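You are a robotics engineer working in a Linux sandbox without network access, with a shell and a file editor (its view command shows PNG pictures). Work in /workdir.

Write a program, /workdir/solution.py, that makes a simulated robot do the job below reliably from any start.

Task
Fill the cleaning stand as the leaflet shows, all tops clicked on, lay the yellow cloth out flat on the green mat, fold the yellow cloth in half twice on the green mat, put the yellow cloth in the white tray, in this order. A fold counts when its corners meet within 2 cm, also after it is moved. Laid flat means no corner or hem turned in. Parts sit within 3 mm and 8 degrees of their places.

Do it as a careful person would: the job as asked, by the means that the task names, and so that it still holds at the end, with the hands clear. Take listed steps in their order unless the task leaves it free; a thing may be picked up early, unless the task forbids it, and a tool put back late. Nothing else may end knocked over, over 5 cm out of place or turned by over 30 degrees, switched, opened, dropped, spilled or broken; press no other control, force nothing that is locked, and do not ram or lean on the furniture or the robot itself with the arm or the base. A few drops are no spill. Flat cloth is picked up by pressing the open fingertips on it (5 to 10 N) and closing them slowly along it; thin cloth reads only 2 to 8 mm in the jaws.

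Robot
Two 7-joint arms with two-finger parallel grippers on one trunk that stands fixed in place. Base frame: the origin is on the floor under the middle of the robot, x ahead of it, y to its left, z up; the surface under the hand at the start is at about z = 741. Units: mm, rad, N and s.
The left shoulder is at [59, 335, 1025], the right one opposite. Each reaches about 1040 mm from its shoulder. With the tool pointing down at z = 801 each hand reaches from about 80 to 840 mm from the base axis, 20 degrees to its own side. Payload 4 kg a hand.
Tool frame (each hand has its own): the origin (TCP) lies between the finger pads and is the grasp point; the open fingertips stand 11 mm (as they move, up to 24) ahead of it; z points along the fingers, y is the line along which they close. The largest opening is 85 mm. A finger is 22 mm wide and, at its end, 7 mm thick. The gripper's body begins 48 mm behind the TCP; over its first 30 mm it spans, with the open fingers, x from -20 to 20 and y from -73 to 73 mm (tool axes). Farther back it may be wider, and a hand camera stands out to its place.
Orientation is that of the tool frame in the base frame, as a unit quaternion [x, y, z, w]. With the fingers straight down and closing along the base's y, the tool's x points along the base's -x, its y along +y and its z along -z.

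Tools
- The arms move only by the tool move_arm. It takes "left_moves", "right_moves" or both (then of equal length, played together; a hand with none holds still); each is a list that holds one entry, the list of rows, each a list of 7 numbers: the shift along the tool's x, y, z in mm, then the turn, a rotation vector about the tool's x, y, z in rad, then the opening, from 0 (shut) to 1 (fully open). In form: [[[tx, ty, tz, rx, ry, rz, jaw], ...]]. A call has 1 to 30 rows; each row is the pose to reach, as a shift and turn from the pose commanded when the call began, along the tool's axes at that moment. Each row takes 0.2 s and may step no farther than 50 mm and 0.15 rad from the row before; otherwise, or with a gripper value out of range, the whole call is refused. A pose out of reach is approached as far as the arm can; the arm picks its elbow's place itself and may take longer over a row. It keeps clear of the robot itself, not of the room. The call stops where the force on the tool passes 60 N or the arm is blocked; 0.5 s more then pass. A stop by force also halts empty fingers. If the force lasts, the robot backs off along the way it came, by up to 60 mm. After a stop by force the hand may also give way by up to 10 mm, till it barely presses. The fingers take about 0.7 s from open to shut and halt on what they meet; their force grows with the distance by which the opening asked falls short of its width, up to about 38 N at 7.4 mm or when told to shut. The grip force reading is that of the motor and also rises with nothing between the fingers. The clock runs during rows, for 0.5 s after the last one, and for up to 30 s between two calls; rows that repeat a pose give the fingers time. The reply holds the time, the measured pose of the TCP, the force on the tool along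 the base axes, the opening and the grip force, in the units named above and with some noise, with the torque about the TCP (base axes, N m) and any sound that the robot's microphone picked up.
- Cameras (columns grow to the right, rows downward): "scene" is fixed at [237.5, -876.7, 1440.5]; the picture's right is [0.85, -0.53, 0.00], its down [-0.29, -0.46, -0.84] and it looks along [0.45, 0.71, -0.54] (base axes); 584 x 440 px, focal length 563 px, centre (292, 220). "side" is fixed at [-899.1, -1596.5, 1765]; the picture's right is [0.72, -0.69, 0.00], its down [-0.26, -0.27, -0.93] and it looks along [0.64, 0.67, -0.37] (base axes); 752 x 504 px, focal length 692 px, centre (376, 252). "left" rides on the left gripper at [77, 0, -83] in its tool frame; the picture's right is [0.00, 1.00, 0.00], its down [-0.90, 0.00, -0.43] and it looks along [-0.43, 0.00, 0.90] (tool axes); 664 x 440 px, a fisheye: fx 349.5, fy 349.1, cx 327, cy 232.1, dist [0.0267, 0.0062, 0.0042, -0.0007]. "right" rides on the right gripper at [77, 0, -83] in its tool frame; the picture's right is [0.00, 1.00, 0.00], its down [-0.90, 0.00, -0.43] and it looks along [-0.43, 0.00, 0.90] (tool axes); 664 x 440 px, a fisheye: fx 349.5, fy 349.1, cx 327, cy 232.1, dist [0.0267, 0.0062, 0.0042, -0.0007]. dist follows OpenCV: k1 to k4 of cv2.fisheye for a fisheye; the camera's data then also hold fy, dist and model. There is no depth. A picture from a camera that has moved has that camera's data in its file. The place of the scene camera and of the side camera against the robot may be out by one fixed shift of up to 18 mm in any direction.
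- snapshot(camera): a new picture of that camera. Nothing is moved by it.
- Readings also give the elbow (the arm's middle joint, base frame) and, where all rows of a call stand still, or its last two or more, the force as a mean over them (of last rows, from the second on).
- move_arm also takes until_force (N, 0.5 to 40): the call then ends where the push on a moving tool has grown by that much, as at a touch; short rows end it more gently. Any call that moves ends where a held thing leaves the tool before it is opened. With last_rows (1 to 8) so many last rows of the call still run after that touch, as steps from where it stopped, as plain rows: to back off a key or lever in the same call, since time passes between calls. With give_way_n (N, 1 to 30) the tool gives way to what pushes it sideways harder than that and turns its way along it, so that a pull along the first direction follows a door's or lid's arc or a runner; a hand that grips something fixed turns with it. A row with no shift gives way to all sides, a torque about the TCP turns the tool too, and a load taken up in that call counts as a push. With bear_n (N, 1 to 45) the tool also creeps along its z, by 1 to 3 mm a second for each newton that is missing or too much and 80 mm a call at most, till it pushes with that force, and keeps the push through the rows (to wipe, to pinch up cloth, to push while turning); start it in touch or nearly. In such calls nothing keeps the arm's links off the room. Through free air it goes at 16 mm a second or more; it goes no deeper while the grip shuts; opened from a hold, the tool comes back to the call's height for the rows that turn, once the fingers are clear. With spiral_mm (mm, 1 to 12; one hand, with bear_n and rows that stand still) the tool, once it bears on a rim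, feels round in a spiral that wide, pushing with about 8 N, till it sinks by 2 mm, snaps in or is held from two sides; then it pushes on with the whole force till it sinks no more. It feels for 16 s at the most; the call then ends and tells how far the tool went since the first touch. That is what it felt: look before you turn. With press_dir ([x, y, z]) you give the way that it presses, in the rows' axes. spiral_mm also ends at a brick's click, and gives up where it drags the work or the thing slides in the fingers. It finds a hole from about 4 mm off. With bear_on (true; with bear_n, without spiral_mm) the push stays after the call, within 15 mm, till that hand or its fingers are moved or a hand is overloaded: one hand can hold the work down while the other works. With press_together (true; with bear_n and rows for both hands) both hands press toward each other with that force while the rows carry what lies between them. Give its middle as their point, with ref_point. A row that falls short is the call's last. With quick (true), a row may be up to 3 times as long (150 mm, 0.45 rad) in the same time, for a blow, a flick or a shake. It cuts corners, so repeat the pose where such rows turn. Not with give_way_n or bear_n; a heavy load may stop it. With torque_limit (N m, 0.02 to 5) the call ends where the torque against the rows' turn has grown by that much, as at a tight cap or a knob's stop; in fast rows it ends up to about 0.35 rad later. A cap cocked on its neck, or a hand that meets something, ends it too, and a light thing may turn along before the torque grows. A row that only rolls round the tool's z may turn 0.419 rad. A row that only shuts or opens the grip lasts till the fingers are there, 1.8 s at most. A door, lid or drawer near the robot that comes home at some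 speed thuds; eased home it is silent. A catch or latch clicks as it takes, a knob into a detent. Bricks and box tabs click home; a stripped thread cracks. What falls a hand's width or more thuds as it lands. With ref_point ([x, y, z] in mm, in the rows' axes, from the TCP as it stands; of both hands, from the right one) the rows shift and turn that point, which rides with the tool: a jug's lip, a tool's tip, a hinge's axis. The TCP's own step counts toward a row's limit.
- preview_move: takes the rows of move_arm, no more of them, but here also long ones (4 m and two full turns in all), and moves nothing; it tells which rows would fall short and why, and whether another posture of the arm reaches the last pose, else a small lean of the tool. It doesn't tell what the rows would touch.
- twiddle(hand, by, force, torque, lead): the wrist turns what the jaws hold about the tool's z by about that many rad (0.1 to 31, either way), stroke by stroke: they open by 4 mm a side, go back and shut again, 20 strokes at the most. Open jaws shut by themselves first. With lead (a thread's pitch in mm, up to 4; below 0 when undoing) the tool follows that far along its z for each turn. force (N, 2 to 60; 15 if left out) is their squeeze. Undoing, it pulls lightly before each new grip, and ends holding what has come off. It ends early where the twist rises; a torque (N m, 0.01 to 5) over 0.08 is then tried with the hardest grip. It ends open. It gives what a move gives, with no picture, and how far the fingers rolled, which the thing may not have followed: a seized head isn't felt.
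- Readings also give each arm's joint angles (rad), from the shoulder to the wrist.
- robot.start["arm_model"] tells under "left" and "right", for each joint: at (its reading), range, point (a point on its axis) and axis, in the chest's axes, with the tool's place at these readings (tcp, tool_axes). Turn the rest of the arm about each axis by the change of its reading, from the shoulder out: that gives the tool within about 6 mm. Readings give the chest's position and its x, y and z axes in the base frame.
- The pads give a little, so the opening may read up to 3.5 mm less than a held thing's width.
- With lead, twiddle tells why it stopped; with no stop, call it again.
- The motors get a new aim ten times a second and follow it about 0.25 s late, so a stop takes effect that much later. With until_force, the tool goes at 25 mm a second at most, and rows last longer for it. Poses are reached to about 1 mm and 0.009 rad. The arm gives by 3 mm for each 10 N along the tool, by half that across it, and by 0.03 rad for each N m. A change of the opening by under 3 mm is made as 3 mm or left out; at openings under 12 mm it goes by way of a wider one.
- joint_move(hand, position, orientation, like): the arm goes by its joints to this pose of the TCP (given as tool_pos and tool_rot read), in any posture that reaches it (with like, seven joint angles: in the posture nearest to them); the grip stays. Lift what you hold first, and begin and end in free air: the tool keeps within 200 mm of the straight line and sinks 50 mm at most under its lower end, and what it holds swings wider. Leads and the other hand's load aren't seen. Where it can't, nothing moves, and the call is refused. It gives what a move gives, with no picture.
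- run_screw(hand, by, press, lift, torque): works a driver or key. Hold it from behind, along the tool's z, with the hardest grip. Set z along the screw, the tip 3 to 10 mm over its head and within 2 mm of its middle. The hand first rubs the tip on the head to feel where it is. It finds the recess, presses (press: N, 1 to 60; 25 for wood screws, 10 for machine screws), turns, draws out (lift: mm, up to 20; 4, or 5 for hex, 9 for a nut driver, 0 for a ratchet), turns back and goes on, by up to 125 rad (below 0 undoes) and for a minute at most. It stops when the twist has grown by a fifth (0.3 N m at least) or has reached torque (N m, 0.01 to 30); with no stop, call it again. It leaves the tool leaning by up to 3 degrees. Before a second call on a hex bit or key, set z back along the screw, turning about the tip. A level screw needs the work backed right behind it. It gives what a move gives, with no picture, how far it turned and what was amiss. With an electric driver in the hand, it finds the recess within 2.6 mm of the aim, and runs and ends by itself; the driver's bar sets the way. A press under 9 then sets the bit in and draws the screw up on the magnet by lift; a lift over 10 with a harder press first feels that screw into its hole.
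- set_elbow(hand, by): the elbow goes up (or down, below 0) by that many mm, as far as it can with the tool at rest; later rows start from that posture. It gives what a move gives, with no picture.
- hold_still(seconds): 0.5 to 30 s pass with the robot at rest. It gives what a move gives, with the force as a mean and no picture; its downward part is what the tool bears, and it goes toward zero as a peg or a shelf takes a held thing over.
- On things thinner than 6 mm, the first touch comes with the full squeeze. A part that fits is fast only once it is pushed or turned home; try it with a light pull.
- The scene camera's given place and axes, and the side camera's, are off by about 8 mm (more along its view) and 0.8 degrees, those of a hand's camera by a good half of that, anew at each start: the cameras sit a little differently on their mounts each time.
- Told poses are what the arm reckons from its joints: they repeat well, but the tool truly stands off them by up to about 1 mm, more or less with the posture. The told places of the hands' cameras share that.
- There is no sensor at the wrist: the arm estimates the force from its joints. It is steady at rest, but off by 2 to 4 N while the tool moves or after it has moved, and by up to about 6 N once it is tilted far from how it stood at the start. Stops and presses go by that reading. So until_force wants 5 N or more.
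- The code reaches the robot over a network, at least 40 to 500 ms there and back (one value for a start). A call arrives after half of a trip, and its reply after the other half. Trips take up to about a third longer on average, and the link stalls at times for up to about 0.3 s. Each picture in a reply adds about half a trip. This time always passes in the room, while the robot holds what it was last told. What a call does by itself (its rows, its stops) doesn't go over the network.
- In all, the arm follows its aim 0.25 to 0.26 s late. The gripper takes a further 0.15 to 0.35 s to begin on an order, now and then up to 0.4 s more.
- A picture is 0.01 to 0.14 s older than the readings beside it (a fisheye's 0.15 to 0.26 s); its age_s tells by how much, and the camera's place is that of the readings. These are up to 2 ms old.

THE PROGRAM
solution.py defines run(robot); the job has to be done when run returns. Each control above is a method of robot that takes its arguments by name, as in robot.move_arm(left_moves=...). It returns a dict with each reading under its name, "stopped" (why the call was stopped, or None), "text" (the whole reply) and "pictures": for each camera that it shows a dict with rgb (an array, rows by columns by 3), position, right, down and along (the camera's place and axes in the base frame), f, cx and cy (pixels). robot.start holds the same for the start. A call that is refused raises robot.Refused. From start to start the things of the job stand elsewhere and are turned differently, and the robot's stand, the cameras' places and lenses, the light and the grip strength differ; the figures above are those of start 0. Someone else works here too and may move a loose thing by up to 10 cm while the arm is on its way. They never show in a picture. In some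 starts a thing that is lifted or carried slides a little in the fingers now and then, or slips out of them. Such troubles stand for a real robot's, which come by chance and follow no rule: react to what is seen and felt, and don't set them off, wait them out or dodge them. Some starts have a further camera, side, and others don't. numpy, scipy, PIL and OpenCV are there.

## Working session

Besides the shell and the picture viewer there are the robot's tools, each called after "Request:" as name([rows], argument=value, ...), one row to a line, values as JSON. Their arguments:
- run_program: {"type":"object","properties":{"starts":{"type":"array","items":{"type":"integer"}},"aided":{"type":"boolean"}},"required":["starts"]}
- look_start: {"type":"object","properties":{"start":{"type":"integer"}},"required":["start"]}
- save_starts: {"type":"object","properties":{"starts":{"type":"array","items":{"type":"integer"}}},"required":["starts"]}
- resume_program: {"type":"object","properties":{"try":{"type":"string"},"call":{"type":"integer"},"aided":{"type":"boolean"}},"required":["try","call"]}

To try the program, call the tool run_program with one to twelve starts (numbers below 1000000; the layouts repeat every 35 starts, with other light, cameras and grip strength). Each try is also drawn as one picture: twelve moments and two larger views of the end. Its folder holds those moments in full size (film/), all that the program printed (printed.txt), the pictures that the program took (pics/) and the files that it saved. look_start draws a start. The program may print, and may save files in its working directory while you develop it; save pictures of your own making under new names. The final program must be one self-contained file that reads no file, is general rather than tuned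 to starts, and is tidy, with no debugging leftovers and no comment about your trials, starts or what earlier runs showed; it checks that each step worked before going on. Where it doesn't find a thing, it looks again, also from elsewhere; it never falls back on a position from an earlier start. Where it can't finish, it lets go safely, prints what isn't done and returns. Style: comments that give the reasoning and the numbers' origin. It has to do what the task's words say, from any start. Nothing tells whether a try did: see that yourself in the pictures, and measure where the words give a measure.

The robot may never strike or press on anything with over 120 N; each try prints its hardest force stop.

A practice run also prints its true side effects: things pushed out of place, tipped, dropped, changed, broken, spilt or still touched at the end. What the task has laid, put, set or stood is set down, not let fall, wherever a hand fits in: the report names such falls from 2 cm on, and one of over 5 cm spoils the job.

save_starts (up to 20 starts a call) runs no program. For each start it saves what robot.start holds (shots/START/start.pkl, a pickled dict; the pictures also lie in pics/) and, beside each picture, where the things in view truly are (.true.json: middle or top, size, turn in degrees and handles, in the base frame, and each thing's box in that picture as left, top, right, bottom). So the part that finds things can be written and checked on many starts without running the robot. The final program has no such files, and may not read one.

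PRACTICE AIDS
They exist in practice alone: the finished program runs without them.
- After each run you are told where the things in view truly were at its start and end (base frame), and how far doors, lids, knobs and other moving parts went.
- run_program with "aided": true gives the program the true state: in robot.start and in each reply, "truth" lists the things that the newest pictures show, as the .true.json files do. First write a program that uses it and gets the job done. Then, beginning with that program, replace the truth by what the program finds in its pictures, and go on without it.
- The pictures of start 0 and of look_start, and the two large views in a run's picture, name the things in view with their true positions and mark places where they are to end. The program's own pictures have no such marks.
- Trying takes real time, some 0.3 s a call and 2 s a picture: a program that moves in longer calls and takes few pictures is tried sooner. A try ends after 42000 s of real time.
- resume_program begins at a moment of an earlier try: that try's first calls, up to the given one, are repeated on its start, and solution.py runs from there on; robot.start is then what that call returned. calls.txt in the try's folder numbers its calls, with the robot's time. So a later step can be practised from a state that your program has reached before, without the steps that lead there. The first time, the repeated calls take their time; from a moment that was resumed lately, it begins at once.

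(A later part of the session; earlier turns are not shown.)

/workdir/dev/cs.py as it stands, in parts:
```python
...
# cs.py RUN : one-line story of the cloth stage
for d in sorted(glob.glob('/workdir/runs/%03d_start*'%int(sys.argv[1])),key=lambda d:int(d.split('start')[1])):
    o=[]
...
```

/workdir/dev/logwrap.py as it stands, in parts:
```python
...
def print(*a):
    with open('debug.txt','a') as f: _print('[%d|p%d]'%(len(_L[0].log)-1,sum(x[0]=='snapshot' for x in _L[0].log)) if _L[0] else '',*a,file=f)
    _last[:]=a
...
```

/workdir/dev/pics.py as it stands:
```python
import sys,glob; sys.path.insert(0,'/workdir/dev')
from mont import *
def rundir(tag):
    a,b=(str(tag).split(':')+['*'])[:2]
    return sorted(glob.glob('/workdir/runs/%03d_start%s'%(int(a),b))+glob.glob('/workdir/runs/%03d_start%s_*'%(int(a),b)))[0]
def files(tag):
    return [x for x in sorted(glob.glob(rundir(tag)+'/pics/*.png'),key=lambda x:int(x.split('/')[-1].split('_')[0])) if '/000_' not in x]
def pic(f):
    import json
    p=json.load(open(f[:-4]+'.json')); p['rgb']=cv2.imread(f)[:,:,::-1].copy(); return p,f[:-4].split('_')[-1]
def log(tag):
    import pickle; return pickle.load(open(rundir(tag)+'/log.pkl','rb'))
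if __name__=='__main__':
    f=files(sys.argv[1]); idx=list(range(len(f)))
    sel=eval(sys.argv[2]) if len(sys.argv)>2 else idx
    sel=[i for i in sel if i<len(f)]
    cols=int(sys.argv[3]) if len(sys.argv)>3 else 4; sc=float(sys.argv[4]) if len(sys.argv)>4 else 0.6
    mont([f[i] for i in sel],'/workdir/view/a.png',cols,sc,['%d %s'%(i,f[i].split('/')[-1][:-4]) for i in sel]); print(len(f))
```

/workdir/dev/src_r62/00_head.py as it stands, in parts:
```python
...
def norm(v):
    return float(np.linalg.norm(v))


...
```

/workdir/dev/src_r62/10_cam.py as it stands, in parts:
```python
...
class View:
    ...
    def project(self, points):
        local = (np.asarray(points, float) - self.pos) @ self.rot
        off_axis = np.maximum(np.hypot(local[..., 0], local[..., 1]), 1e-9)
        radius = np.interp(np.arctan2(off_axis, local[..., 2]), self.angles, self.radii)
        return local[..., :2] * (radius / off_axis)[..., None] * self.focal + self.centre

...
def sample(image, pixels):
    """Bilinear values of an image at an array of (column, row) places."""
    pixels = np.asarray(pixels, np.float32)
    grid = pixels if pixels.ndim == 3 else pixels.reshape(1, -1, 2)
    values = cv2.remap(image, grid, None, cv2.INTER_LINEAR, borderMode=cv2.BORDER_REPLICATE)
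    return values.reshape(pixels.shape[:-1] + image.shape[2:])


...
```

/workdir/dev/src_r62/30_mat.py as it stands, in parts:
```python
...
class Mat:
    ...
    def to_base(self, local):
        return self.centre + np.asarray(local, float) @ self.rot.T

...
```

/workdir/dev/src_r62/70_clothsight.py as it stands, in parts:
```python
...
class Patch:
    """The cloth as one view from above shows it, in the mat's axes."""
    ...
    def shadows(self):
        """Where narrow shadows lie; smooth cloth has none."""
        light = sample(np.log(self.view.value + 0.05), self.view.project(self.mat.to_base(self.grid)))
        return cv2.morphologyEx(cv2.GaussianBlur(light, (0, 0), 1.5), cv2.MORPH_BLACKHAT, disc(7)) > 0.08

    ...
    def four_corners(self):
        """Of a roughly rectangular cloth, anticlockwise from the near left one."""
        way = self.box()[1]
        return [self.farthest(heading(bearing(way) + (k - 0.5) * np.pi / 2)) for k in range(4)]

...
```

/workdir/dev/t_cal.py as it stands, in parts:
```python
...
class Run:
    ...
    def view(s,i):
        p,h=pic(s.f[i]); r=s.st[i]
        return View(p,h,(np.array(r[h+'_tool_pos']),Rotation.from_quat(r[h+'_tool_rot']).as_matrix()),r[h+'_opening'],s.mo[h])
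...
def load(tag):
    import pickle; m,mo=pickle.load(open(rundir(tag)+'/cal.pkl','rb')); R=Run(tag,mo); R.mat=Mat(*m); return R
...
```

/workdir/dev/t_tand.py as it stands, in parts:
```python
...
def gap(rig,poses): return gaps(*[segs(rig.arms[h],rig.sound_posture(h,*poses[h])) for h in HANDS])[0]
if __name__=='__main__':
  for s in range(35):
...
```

View /workdir/view/a.png

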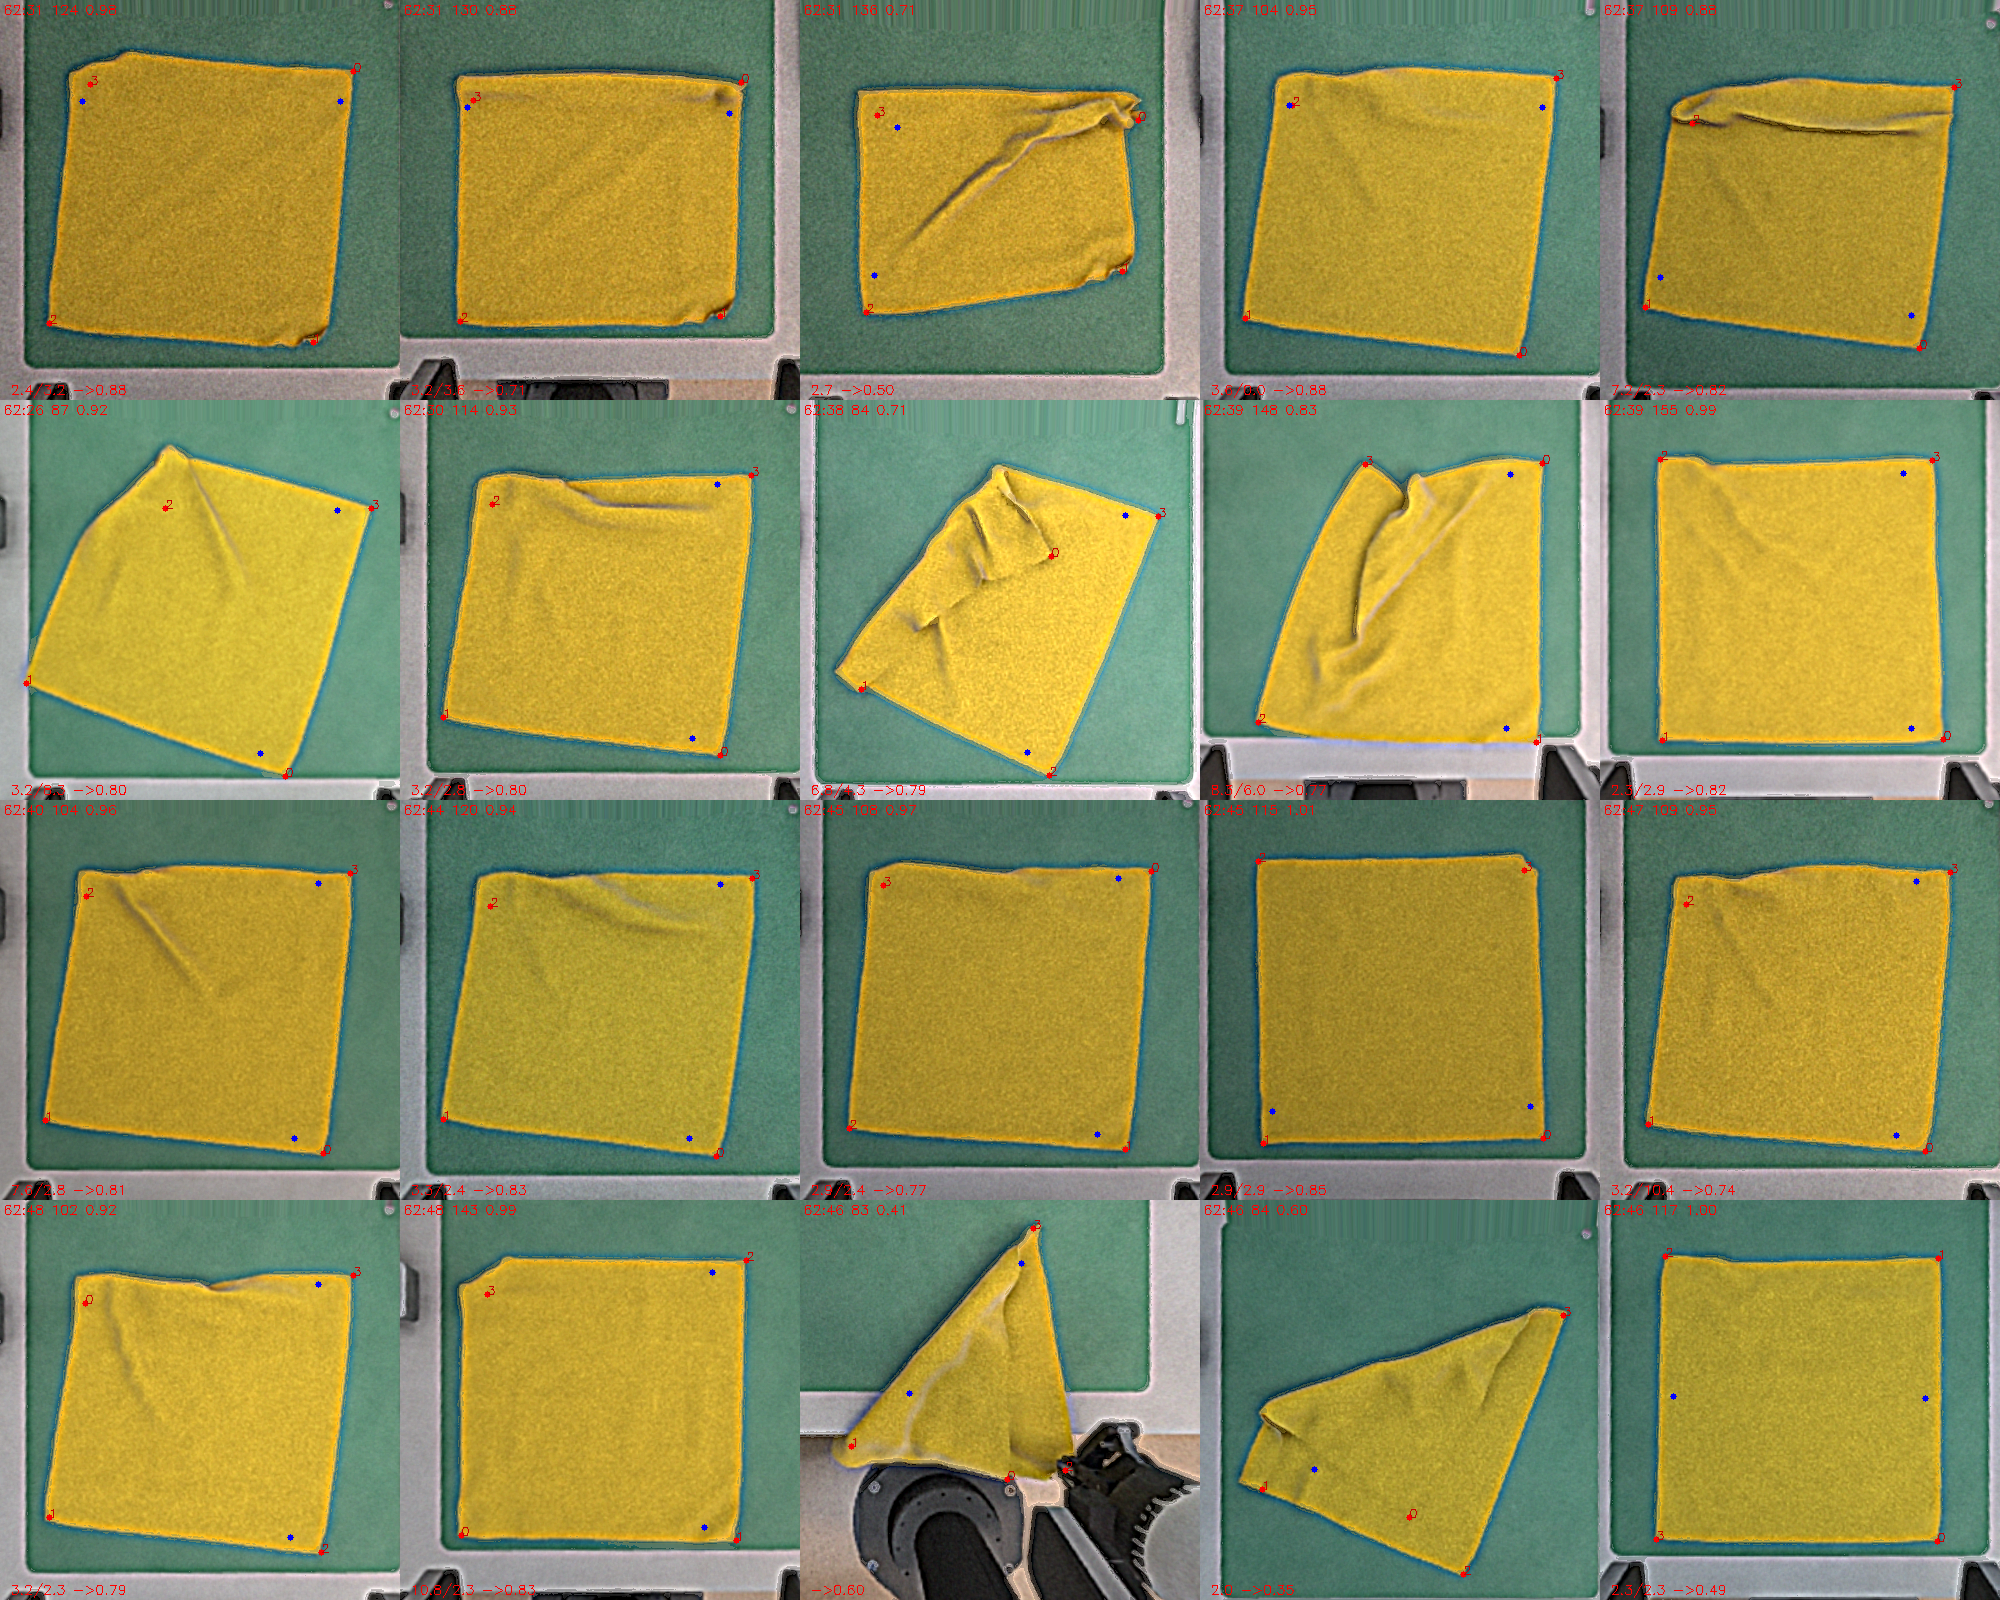

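```bash
cd /workdir; grep -h "] plan\|] edges \[.\+\]\|] patch True [01].[0789]" runs/062_start37/debug.txt | cut -c1-150; for s in 26 30 38 39 40 44 45 47 48; do echo $s $(grep -h "] plan\|] edges \[.\+\]" runs/062_start$s/debug.txt | cut -d' ' -f2- | cut -c1-28); done; cat dev/mock.py | head -70; cat dev/t_m1.py; grep "^\[.*\] mat" runs/062_start37/debug.txt; cd dev;  python3 top.py 5 400 62:31,72,97,100,120,123,158,174,177
```

```text
[428|p104] patch True 0.77 box [269. 308.] [340. 200. 298. 152.] [ 0.5 14.7  0.3  1.4]
[447|p105] patch True 0.95 box [297. 300.] [294. 296. 293. 259.] [0.3 0.4 0.3 0.8]
[447|p105] plan -0.1 1 14.665638007945976
[447|p105] plan 3.1 -1 15.439269805645273
[447|p105] edges [-0.1, 3.1, 1.4]
[474|p110] patch True 0.88 box [279. 299.] [295. 277. 294. 218.] [0.4 0.4 0.5 1.8]
[474|p110] plan -0.1 1 14.666047712300958
[474|p110] edges [-0.1, 1.4]
[497|p116] patch True 0.82 box [269. 321.] [283. 258. 295. 204.] [0.7 3.8 0.2 0.4]
[516|p117] patch True 1.01 box [299. 299.] [296. 297. 294. 295.] [0.3 0.3 0.2 0.4]
26 plan -0.3 1 14.6932428084311 plan 1.3 1 15.81689183428660 edges [-0.3, 1.3]
30 plan 1.5 1 15.45629898111503 plan -0.1 1 14.6619125474748 plan -3.1 -1 15.292449769147 edges [1.5, -0.1, -3.1]
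38 plan 1.2 1 15.63103692366616 edges [1.2]
39 plan 1.5 1 15.99562083209133 plan -0.1 1 14.7469460451533 plan -2.0 -1 14.416671337779 edges [1.5, -0.1, -2.0] plan -0.0 1 14.6462598444929 plan 1.6 1 15.57700470640148 edges [-0.0, 1.6]
40 plan -0.1 1 14.6512984555540 plan 3.1 -1 15.2819566728377 plan 1.5 1 15.46779330219447 edges [-0.1, -1.7, 3.1, 1.5]
44 plan 3.1 -1 15.4295978263912 plan -0.1 1 14.6640735094016 plan 1.4 1 15.43881406142318 edges [3.1, -0.1, 1.4]
45 plan 1.5 1 15.47501052694430 plan -3.1 -1 15.447924219389 plan -0.1 1 14.6594838231222 plan -1.7 -1 13.871099157750 edges [1.5, -3.1, -0.1, -1.7 plan 0.0 1 14.64642235399787 plan -1.6 -1 14.538364802993 edges [0.0, -1.6]
47 plan -0.1 1 14.6568434208888 plan -3.1 -1 15.410605713144 plan 1.5 1 15.47948187768239 edges [-0.1, -3.1, 1.5, -1.7
48 plan -3.1 -1 15.426702460868 plan 1.5 1 15.45123301564263 plan -0.1 1 14.6692248622026 edges [-3.1, 1.5, -0.1] plan -0.0 1 14.6662144151650 plan 1.5 1 15.51735071678015 edges [-0.0, 1.5]
from t_tand import *
np.set_printoptions(precision=2,suppress=True,linewidth=220)
class Mock:
    class Refused(Exception): pass
    def __init__(s,rig,mat):
        s.rig,s.mat=rig,mat; s.q={h:rig.joints(h) for h in HANDS}; s.jaw={h:85. for h in HANDS}; s.reset(); rig.robot=s; rig.state=s.st()
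    def reset(s): s.hist=[]
    def st(s,stop=None):
        d={'stopped':stop,'time_s':0}
        for h in HANDS:
            p,r=s.rig.arms[h].forward(s.q[h])[:2]
            d.update({h+'_tool_pos':p,h+'_tool_rot':Rotation.from_matrix(r).as_quat(),h+'_joint angles':s.q[h].copy(),h+'_gripper_force':5,h+'_opening':max(s.jaw[h],2.3),h+'_contact_force':np.zeros(3)})
        return d
    def note(s): s.hist.append(np.r_[gaps(*[segs(s.rig.arms[h],s.q[h]) for h in HANDS])[0],s.q['left'],s.q['right']])
    def joint_move(s,hand,like,**k): s.q[hand]=np.array(like); s.note(); return s.st()
    def move_arm(s,until_force=None,**k):
        R={h:k[h+'_moves'][0] for h in HANDS if h+'_moves' in k}; P={h:s.rig.arms[h].forward(s.q[h])[:2] for h in R}
        for rows in zip(*R.values()):
            for h,w in zip(R,rows):
                p,r=P[h]; pp,rr=p+r@w[:3],r@turn(w[3:6]); s.q[h]=s.rig.arms[h].follow(s.q[h],pp,rr,rounds=4); s.jaw[h]=w[6]*85
            s.note()
            if until_force==6 and (pp+tip_ahead(s.jaw[h])*rr[:,2])[2]<s.mat.centre[2]+4: return s.st('touch')
        return s.st()
    def rep(s):
        H=np.array(s.hist); s.reset(); i=H[:,0].argmin()
        return 'gap %d@%d/%d j4 %.2f %.2f j6 %.2f..%.2f j7 %.1f %.1f'%(H[i,0],i,len(H),H[:,4].max(),H[:,11].max(),H[:,[6,13]].min(),H[:,[6,13]].max(),abs(H[:,7]).max(),abs(H[:,14]).max())
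class C_:
    def __init__(s,p): s.point=s.tip=np.array([*p,0.])
class FakePatch:
    def __init__(s,cs): s.corners=[C_(c) for c in cs]; s.middle=np.mean([c.tip for c in s.corners],0)
    def still_there(s,*a): return True
    def four_corners(s): return s.corners
    def box(s): return s.middle,-AHEAD,0,0
    def farthest(s,d): return max(s.corners,key=lambda c:c.tip@d)
def mock(k):
    rig,mat,H=world(k); M=Mock(rig,mat); rig.look=lambda h:None; F=Folder(rig,H.bench); F.hands.tray=H.tray
    park(rig,'left'); rig.look_at('right',mat.to_base([-30,0,0]),410,pitched(mat.yaw,.25),.23); M.reset(); return M,F
from mock import *
import sol,sys
sol.print=lambda *a:0; sol.CLOTH_=lambda *a,**k:0
def one(s):
    o=[]
    for C,f in (((85,-165),1.2),((118,-148),1.57)):
        M,F=mock(s); C=np.array([*C,0.]); al=heading(f-np.pi/2)
        try:
            F.hands.pinch(FakePatch([(0,0)]),F.poses_abreast(C-297*al,C,33*heading(f))); F.lay_abreast([BENCH_FRONT - 30, 0, 20], -AHEAD, 255, 110); o.append(M.rep()[:7])
        except Trouble as t: o.append(str(t)[-7:])
    M,F=mock(s)
    try: F.fold_once(FakePatch([(-178,148),(-178,-148),(118,-148),(118,148)])); o.append(M.rep()[:7])
    except Trouble as t: o.append(str(t))
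    M,F=mock(s); P=FakePatch([(-270,36),(-270,-114),(22,-114),(22,36)]); sol.Patch=lambda *a:P
    try: F.fold_again(P); o.append(M.rep())
    except Trouble as t: o.append(str(t))
    for h in HANDS:
        try: F.hands.pinch_pose(h,np.array([96,126*SIDES[h],0]),[0],15)
        except Trouble as t: o.append(h+str(t))
    return '%d '%s+' | '.join(o)
from multiprocessing import Pool
for l in Pool().map(one,range(35)): print(l)
[54|p14] mat [650.13  61.64 736.61] 4.9366480644437045 399.76094073835776 [ 7.15 -0.7   4.92  0.03 -0.49  0.21 -0.26] [-3.41 -0.9   1.2  -0.24  0.63  0.13 -0.11] 0.3998166191606698
```

View /workdir/view/a.png

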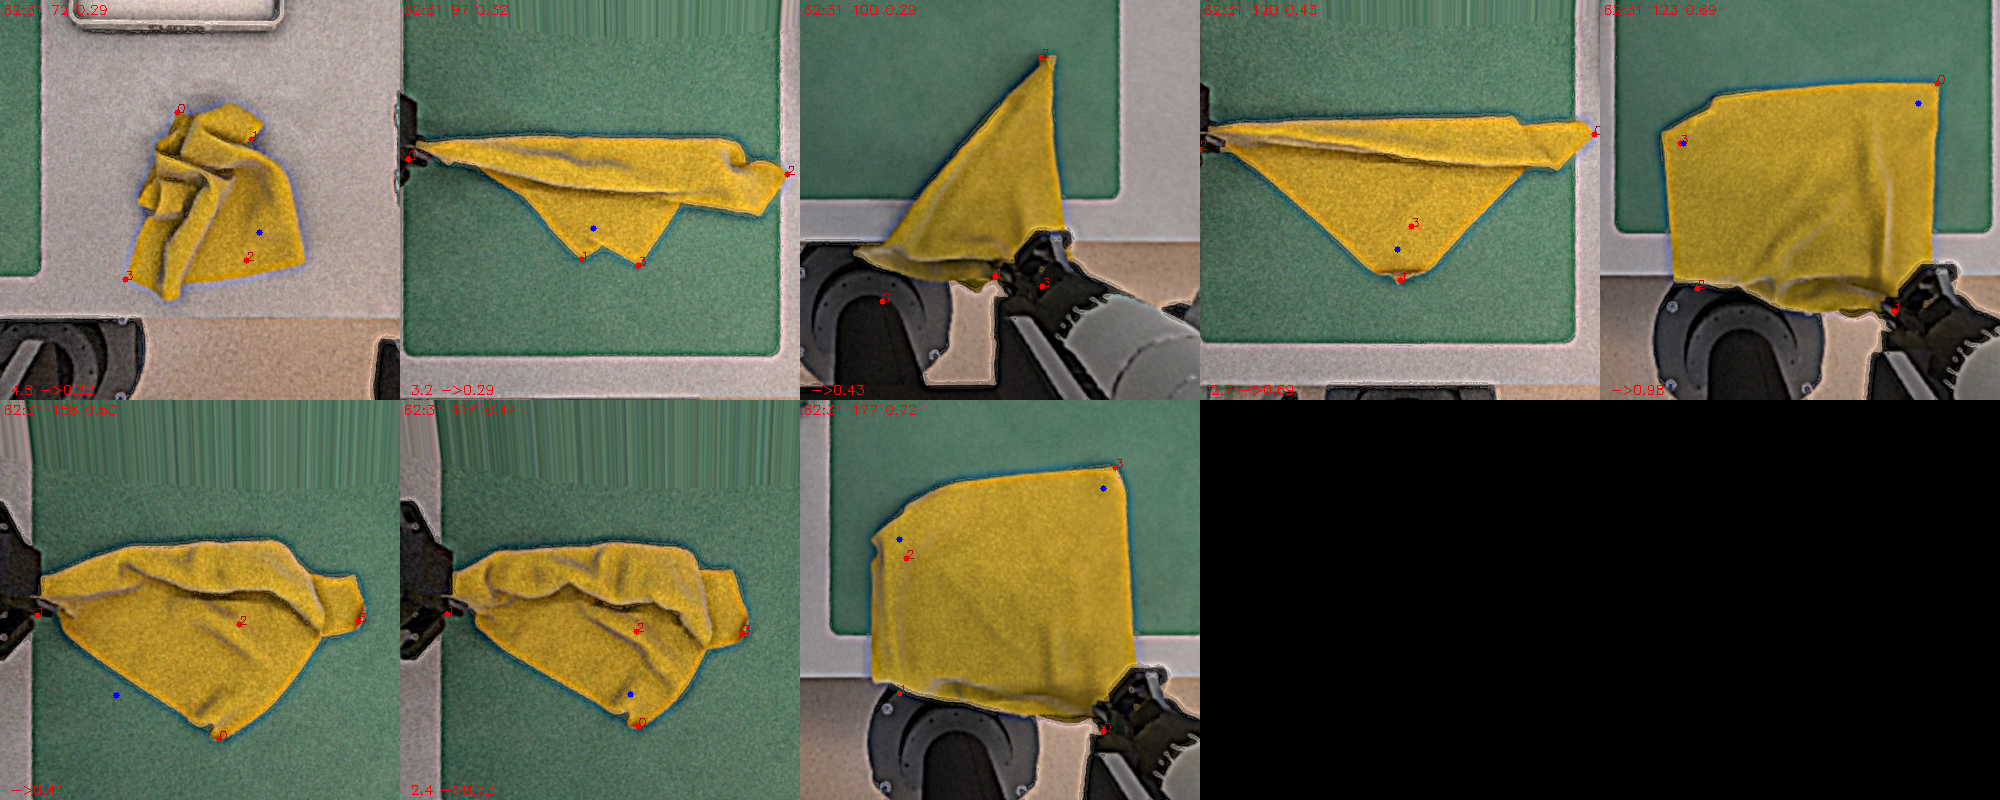

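```bash
cd /workdir; cat dev/src/20_arm.py
```

```text
# ---------------------------------------------------------------- arms

ASIDE = {"left": 0.0, "right": 0.3}  # when both hands work together, the right elbow makes room for the left wrist


class Arm:
    """Kinematics of one arm, from robot.start["arm_model"]."""

    def __init__(self, start, hand):
        model = start["arm_model"][hand]
        origin, axes = np.array(start["chest position"]), np.array(start["chest axes"])
        self.zero = np.array(model["at"])
        self.limits = np.array(model["range"])
        self.points = origin + np.array(model["point"]) @ axes
        self.axes = unit(np.array(model["axis"]) @ axes)
        self.tcp = origin + np.array(model["tcp"]) @ axes
        self.tool = Rotation.from_matrix((np.array(model["tool_axes"]) @ axes).T).as_matrix()
        self.shoulder, elbow, wrist = self.points[[1, 3, 5]]
        self.span = norm(elbow - self.shoulder) + norm(wrist - elbow)
        self.hand_length = norm(self.tcp - wrist)

    def forward(self, joints):
        """TCP, tool axes, and a point on and the direction of every joint's axis."""
        rot, shift, points, axes = np.eye(3), np.zeros(3), [], []
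        for point, axis, angle in zip(self.points, self.axes, joints - self.zero):
            points.append(rot @ point + shift)
            axes.append(rot @ axis)
            step = turn(axis * angle)
            shift, rot = shift + rot @ (point - step @ point), rot @ step
        return rot @ self.tcp + shift, rot @ self.tool, np.array(points), np.array(axes)

    def follow(self, joints, pos, rot, elbow_y=None, rounds=3):
        """Joint angles at a nearby pose, by least joint motion as the robot picks them;
        with elbow_y, the one posture that has the elbow at that y."""
        for _ in range(rounds):
            tcp, tool, points, axes = self.forward(joints)
            jacobian = np.vstack([np.cross(axes, tcp - points).T / 1000, axes.T])
            error = np.r_[(pos - tcp) / 1000, cv2.Rodrigues(rot @ tool.T)[0].ravel()]
            if elbow_y is not None:
                sway = np.cross(axes, points[3] - points)[:, 1] * (np.arange(7) < 3) / 1000
                jacobian = np.vstack([jacobian, sway])
                error = np.r_[error, np.clip(elbow_y - points[3, 1], -20, 20) / 1000]
            damped = jacobian @ jacobian.T + 1e-5 * np.eye(len(error))
            step = jacobian.T @ np.linalg.solve(damped, error)
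            joints = joints + step * min(1.0, 0.5 / max(np.abs(step).max(), 1e-9))
        return joints

    def posture(self, pos, rot, elbow_y):
        """Joint angles for any pose, elbow up: followed from a plain posture with the fingers down."""
        joints = np.array([0.0, 0.6, 0.0, 1.3, 0.0, 1.24, 0.0])
        plain = self.forward(joints)[:2]
        for share in np.linspace(0, 1, 20):
            joints = self.follow(joints, *self.between(plain, (pos, rot), share), elbow_y)
        return joints

    def give(self, joints, force):
        """How far a force on the TCP bends the arm. These joint stiffnesses (N mm per rad)
        match the stated 3 mm for 10 N, and show that it bends outward as well as up."""
        tcp, _, points, axes = self.forward(joints)
        levers = np.cross(axes, tcp - points)
        return levers.T @ (levers @ force / np.repeat([1.8e6, 5e5], [4, 3]))

    def wrist(self, pos, rot):
        return pos - self.hand_length * rot[:, 2]

    def spare_reach(self, pos, rot):
        """How much farther from the shoulder the wrist could be."""
        return self.span - norm(self.wrist(pos, rot) - self.shoulder)

    def within_reach(self, pos, rot):
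        """The position, drawn in toward the shoulder at the same height if it is too far."""
        pos = np.array(pos, float)
        for _ in range(4):
            pos += heading(self.outward(self.wrist(pos, rot))) * min(self.spare_reach(pos, rot) - 20, 0)
        return pos

    def outward(self, pos):
        return bearing(pos - self.shoulder)

    def between(self, start, end, share):
        """The pose that share of the way from one pose to another. The wrist's stop lies
        where the camera faces the shoulder, so a large turn goes round the other way."""
        numbers = []
        for pos, rot in (start, end):
            yaw, lean = yaw_and_lean(rot)
            numbers.append(np.r_[pos, self.outward(pos) + wrap(yaw - self.outward(pos)), lean])
        change = numbers[1] - numbers[0]
        if abs(wrap(change[3])) < 0.6:
            change[3] = wrap(change[3])
        mixed = numbers[0] + share * change
        return mixed[:3], tool_rot(mixed[3], mixed[4:])


class Rig:
    """The robot, moved by poses in the base frame."""

    def __init__(self, robot):
        self.robot = robot
        self.state = robot.start
        self.arms = {hand: Arm(robot.start, hand) for hand in HANDS}
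        self.jaws = {hand: FULL_OPENING for hand in HANDS}
        self.mounts = {hand: np.zeros(7) for hand in HANDS}
        self.clicks = 0
        self.wall_y = 400.0  # beside the left elbow; on the safe side until the mat is found

    def pos(self, hand):
        return np.array(self.state[hand + "_tool_pos"], float)

    def rot(self, hand):
        return Rotation.from_quat(self.state[hand + "_tool_rot"]).as_matrix()

    def pose(self, hand):
        return self.pos(hand), self.rot(hand)

    def joints(self, hand):
        return np.array(self.state[hand + "_joint angles"], float)

    def opening(self, hand):
        return self.state[hand + "_opening"]

    def force(self, hand):
        return np.array(self.state[hand + "_contact_force"], float)

    def look(self, hand):
        picture = self.robot.snapshot(camera=hand)["pictures"][hand]
        return View(picture, hand, self.pose(hand), self.opening(hand), self.mounts[hand])

    def steps(self, routes, stride):
        """Cut routes (hand: list of poses, played together) into rows of at most
        `stride` mm and 0.13 rad, which leaves room under the limit of 0.15 rad."""
        rows = {hand: [] for hand in routes}
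        here = {hand: self.pose(hand) for hand in routes}
        for leg in zip(*routes.values()):
            count = 1
            for hand, goal in zip(routes, leg):
                probe = [self.arms[hand].between(here[hand], goal, s)[1] for s in np.linspace(0, 1, 5)]
                angle = 4 * max(norm(rotvec_of(a.T @ b)) for a, b in zip(probe, probe[1:]))
                count = max(count, int(np.ceil(max(norm(goal[0] - here[hand][0]) / stride, angle / 0.13))))
            for hand, goal in zip(routes, leg):
                rows[hand] += [self.arms[hand].between(here[hand], goal, (k + 1) / count) for k in range(count)]
                here[hand] = goal
        return rows

    def row_to(self, hand, pos, rot):
        """The shift and turn, in the tool's axes, from where the hand is to that pose."""
        return (pos - self.pos(hand)) @ self.rot(hand), rotvec_of(self.rot(hand).T @ rot)

    def send(self, rows, **options):
        """One move_arm call; rows are (shift, turn, opening in mm) in the tool's axes."""
        moves = {hand + "_moves": [[[*map(float, shift), *map(float, spin), float(np.clip(jaw / FULL_OPENING, 0, 1))]
                                    for shift, spin, jaw in own]] for hand, own in rows.items()}
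        try:
            self.state = self.robot.move_arm(**moves, **options)
        except self.robot.Refused as refusal:
            raise Trouble(f"a move was refused: {refusal}") from None
        for hand, own in rows.items():
            self.jaws[hand] = own[-1][2]
        self.clicks += any(word in str(self.state.get("heard")) for word in ("snap", "click"))
        return self.state["stopped"]

    def play(self, routes, stride=45.0, jaw=None, **options):
        """Run routes; returns why the robot stopped early, or None. Two resting rows end
        them, because pictures lag the readings and the arm takes that long to settle."""
        poses = {hand: own + own[-1:] * 2 for hand, own in self.steps(routes, stride).items()}
        if not self.spares_wall(poses.get("left", [])):
            raise Trouble("the left elbow would come too near the wall")
        while any(poses.values()):
            rows = {hand: [(*self.row_to(hand, *pose), self.jaws[hand] if jaw is None else jaw) for pose in own[:30]]
                    for hand, own in poses.items()}
            # A rotation vector flips over at half a turn, so a call ends before that.
            count = min(next((k for k, row in enumerate(own) if norm(row[1]) > 2.9), len(own))
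                        for own in rows.values())
            stopped = self.send({hand: own[:max(count, 1)] for hand, own in rows.items()}, **options)
            if stopped:
                return stopped
            poses = {hand: own[max(count, 1):] for hand, own in poses.items()}
        return None

    def travel(self, routes, within=3.0, **options):
        """Run routes through free air, and make sure that the hands arrive."""
        for _ in range(3):
            if stopped := self.play(routes, **options):
                raise Trouble(stopped)
            routes = {hand: own[-1:] for hand, own in routes.items()}
            miss = max(norm(self.pos(hand) - own[0][0]) for hand, own in routes.items())
            if miss < within:
                return
        if miss > max(within, 3):
            raise Trouble(f"a hand stays {miss:.0f} mm short of its aim")

    def go(self, hand, pos, rot=None, **options):
        self.travel({hand: [(np.asarray(pos, float), self.rot(hand) if rot is None else rot)]}, **options)

    def feel(self, hand, pos, rot=None, force=6.0, stride=4.0):
        """Move slowly until the push has grown by `force`; tells whether it did."""
        goal = (np.asarray(pos, float), self.rot(hand) if rot is None else rot)
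        return bool(self.play({hand: [goal]}, stride, until_force=force))

    def fingers(self, hands, openings, **options):
        """Stand still and step the fingers through openings (mm), one a row."""
        still = np.zeros(3)
        return self.send({hand: [(still, still, jaw) for jaw in openings] for hand in hands}, **options)

    def press(self, hand, force, floor):
        """Push down harder and harder, till there is a click, that force is reached or the
        TCP has sunk to the height `floor`; then ease off. The arm is a spring, so the aim
        goes on against the way that it bends or has strayed, which keeps the push straight."""
        clicks, start, jaw = self.clicks, self.pos(hand), self.jaws[hand]
        sunk = still = np.zeros(3)
        for _ in range(14):
            missing = force - self.force(hand)[2]
            if self.clicks > clicks or missing < 2 or self.pos(hand)[2] < floor:
                break
            bend = self.arms[hand].give(self.joints(hand), min(2 * missing, 16) * UP)
            step = -(bend + at_height(self.pos(hand) - start, 0)) @ self.rot(hand)
            stopped = self.send({hand: [(step * share, still, jaw) for share in (0.5, 1, 1, 1)]})
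            sunk = still if stopped else sunk + step  # a stop takes the aim back by itself
            print('press', self.pos(hand) - UP * floor, self.force(hand), self.state.get('heard'), self.opening(hand), (stopped or '')[:70]) #DEV
            if stopped:
                break
        self.send({hand: [(-sunk * share, still, jaw) for share in (0.25, 0.5, 0.75, 1, 1)]})

    def sound_posture(self, hand, pos, rot, aside=0.0):
        """Joint angles with the elbow between shoulder and wrist, and well off the wall;
        or to the right of there by that share of the radius of the circle on which it can swing."""
        arm = self.arms[hand]
        radius = np.sqrt(max(arm.spare_reach(pos, rot), 0) * arm.span / 2)
        midway = (arm.shoulder[1] + arm.wrist(pos, rot)[1]) / 2 - aside * radius
        return arm.posture(pos, rot, np.clip(self.wall_y - 250, midway - 130, midway - 20))

    def arms_fit(self, poses):
        """Whether both hands can hover over these poses at once: the robot keeps the arms' middle lines 127 mm apart."""
        lines = []
        for hand, (pos, rot) in poses.items():
            tcp, _, points, _ = self.arms[hand].forward(self.sound_posture(hand, pos + 70 * UP, rot, ASIDE[hand]))
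            lines.append(np.linspace(points[[3, 5]], [points[5], tcp], 20).reshape(-1, 3))
        return np.linalg.norm(lines[0][:, None] - lines[1], axis=2).min() > 133

    def can_work_at(self, hand, pos, rot):
        """Whether a pose is in reach, off the joints' stops, and with the wrist not so
        straight that small moves would swing the arm about."""
        arm = self.arms[hand]
        if arm.spare_reach(pos, rot) < 10 or abs(wrap(yaw_and_lean(rot)[0] - arm.outward(pos))) > 2.6:
            return False
        joints = self.sound_posture(hand, pos, rot)
        inside = (joints > arm.limits[:, 0] + 0.2) & (joints < arm.limits[:, 1] - [0.2, 0.2, 0.2, 0.15, 0.5, 0.08, 0.2])
        return inside.all() and joints[5] > 0.35 and norm(arm.forward(joints)[0] - pos) < 2

    def swing_to(self, hand, pos, rot, aside=0.0, halvings=2):
        """Go by the joints, high in the air, into a sound posture; rows let the elbow drift.
        Where the robot finds no way, it goes in shorter stages."""
        like = self.sound_posture(hand, self.arms[hand].within_reach(pos, rot), rot, aside)
        pos, rot = self.arms[hand].forward(like)[:2]
        try:
            self.state = self.robot.joint_move(hand=hand, position=pos.tolist(), like=like.tolist(),
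                                               orientation=Rotation.from_matrix(rot).as_quat().tolist())
        except self.robot.Refused:
            if halvings == 0:
                return self.go(hand, pos, rot, within=10)
            self.swing_to(hand, *self.arms[hand].between(self.pose(hand), (pos, rot), 0.5), aside, halvings - 1)
            return self.swing_to(hand, pos, rot, aside, halvings - 1)
        if self.state["stopped"]:
            raise Trouble(self.state["stopped"])
        self.fingers([hand], [self.jaws[hand]])  # time to settle

    def look_at(self, hand, target, distance, rot, slant=0.2):
        """A picture with the target that far away, in the part clear of the fingers;
        a slant of 0.48 would put it in the middle."""
        self.jaws[hand] = FULL_OPENING
        self.swing_to(hand, target - rot @ (distance * unit([-slant, 0, 1]) + HAND_CAMERA), rot)
        return self.look(hand)

    def spares_wall(self, poses, margin=0.0):
        """Whether the left elbow would stay off the wall through these rows."""
        arm, joints = self.arms["left"], self.joints("left")
        limit = max(self.wall_y - 95 - margin, arm.forward(joints)[2][3, 1] + 5)  # the elbow's shell is 65 mm thick
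        for pos, rot in poses:
            joints = arm.follow(joints, pos, rot)
            if arm.forward(joints)[2][3, 1] > limit:
                return False
        return True
```

```bash
cd /workdir; grep -n "def main" -A60 runs/019_start*/solution.py | cut -d- -f2- | head -70; cat dev/res.sh; cat dev/e11.py; cat dev/t_flat.py
```

```text
1655:def main(robot):
    rig,mat=setup(robot); F=Folder(rig,mat); O=V(0,0,0)
    c=CLOTH(mat,'start')*[1,1,0]; park(rig,'right'); d=unit(c[1]-c[3])
    tug(F,{'left':c[1]-14*d,'right':c[3]+60*d},{'left':d,'right':0*d},100,10)
    park(rig,'left'); P=F.see('right',[V(-30,0,0)]); c=CLOTH(F.mat,'tug'); print(P.area)
#!/bin/bash
# res.sh RUN:START exp.py : build with that run's calibration embedded
cd /workdir; python3 - "$1" > dev/_res.py <<'P'
import sys,pickle; sys.path.insert(0,'dev')
from pics import *
t=sys.argv[1]; s=log(t)[0][2]; m,mo=pickle.load(open(rundir(t)+'/cal.pkl','rb'))
print('''
def setup(robot):
    robot.start=dict(robot.start); robot.start['arm_model']=%r; robot.log[0][2]['arm_model']=robot.start['arm_model']
    rig=Rig(robot); mat=Mat(*%r); rig.mounts={h:np.array(v) for h,v in %r.items()}
    rig.wall_y = min(mat.to_base([x, WALL, 0])[1] for x in (-450, -150)); SAVE(mat,rig.mounts)
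    for h in HANDS: rig.jaws[h]=0 if rig.opening(h)<12 else rig.opening(h)
    return rig,mat
'''%(s['arm_model'],m.tolist(),{h:v.tolist() for h,v in mo.items()}))
P
dev/build.sh dev/_res.py "${@:2}"
def main(robot):
    rig,mat=setup(robot); B=Bench(mat); B.stand=Stand(mat.to_base([70,330,28]),mat.yaw-np.pi/2); F=Folder(rig,B); F.place=np.array([-20,-10,0.]); F.folds=FOLDS
    if FOLDS==1: F.place=np.array([-125,-30,0.])
    if FOLDS<2 and STEPS<3-FOLDS: F.hands.tray=(np.array([250,-350,0.]),0)
    if RELAY: F.hands.tray=F.find_tray(); F.spread(F.look())
    for k in range(STEPS):
        print('=====',k,F.folds,rig.state['time_s'])
        if F.step(False): print('DONE',k); return
    P=F.look(); P.is_rectangle(CLOTH/2,CLOTH/2)
from t_cal import *
import re,ast,glob
for d in sorted(glob.glob('/workdir/runs/0[4-9][0-9]_start*')):
    r,s=re.findall(r'(\d+)_start(\d+)',d)[0]; tag='%d:%s'%(int(r),s)
    if str(int(r)) not in sys.argv[1:]: continue
    D=open(d+'/debug.txt').read().split('\n'); R=None
    off=0 if 'mat [' not in ''.join(D[:3]).replace('true mat','') else 1
    for k,l in enumerate(D):
        m=re.match(r'\[\d+\|p(\d+)\] patch True (0\.9[6-9]|1\.0\d)',l)
        if not m: continue
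        R=R or load(tag); i=int(m[1])-off; P=Patch(R.view(i),R.mat); C=np.array(ast.literal_eval(re.search(r'\[\[.*\]\]',D[k+1]).group()))
        out=[]
        for c in P.four_corners():
            st=np.argmin(np.linalg.norm(P.outline-c.tip,axis=1)); reach=np.arange(200); S=[P.outline[(st+w*reach)%len(P.outline)] for w in (1,-1)]
            (a,f,ba),(b,g,bb)=(line_through(o[16:70]) for o in S); pt=a+f*((b-a)@across(g))/min(f@across(g),-0.3); inw=unit(f+g)
            cutoff=((P.outline-pt)@inw).min(); t=C[np.argmin(np.linalg.norm(C-pt,axis=1))]
            (_,_,b1),(_,_,b2)=(line_through(o[8:48]) for o in S)
            out.append('fl%.1f(a%.1f t%.1f b%.1f) cut%4.1f true%3.0f z%-2d'%(c.flaw,abs(c.angle-np.pi/2)/.3,norm(c.point-c.tip)/6,max(b1,b2)/3,cutoff,(at_height(t,0)-pt)@inw,t[2]) if c.flaw>0.65 or cutoff>4.5 or (at_height(t,0)-pt)@inw>7 else '%.1f'%cutoff)
        print(tag,i,m[2],int(P.side_lengths().min()),' | '.join(out))
```

```bash
cd /workdir/dev && cat > t_puck.py <<'EOF'
from t_cal import *
import re,ast,glob
from multiprocessing import Pool
def one(d):
    r,s=re.findall(r'(\d+)_start(\d+)',d)[0]; tag='%d:%s'%(int(r),s); out=[]
    try: D=open(d+'/debug.txt').read().split('\n'); R=load(tag)
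    except Exception: return out
    for k,l in enumerate(D):
        m=re.match(r'\[(\d+)\|p(\d+)\] patch True ([\d.]+)',l)
        if not m or float(m[3])<0.86 or '=====' not in D[k-1]: continue
        p=int(m[2])-1; v=R.view(p); P=Patch(v,R.mat)
        sh=P.shadows()&(ndimage.distance_transform_edt(P.mask)>4); pts=P.grid[sh]
        for i,c in enumerate(P.four_corners()):
            n=int(np.sum(np.linalg.norm(pts-c.tip,axis=1)<45))
            x,y=np.meshgrid(np.arange(70,-70,-1.),np.arange(70,-70,-1.),indexing='ij'); g=np.dstack([x,y,0*x])+c.tip+25*c.inward
            im=np.dstack([sample(np.ascontiguousarray(v.colour[...,j]),v.project(R.mat.to_base(g))) for j in (2,1,0)])
            out.append((n,tag,p,i,round(c.flaw,1),float(m[3]),im))
    return out
if __name__=='__main__':
    ds=[d for r in sys.argv[1:] for d in glob.glob('/workdir/runs/%03d_start*'%int(r))]
    A=sorted(sum(Pool().map(one,ds),[]),key=lambda a:-a[0]); print(len(A),sum(a[0]>0 for a in A))
    T=[]
    for n,tag,p,i,f,a,im in A[:60]:
        im=cv2.resize((np.clip(im/im.max(),0,1)*255).astype(np.uint8),(200,200)); cv2.putText(im,'%s#%d'%(tag,p),(2,14),0,.5,(0,0,255),1); cv2.putText(im,'n%d f%.1f a%.2f'%(n,f,a),(2,194),0,.5,(255,0,0),1); T.append(im)
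    cv2.imwrite('/workdir/view/a.png',np.vstack([np.hstack(T[i:i+10]) for i in range(0,60,10)]))
EOF
python3 t_puck.py 48 52 53 54 62
```

```text
356 12
```

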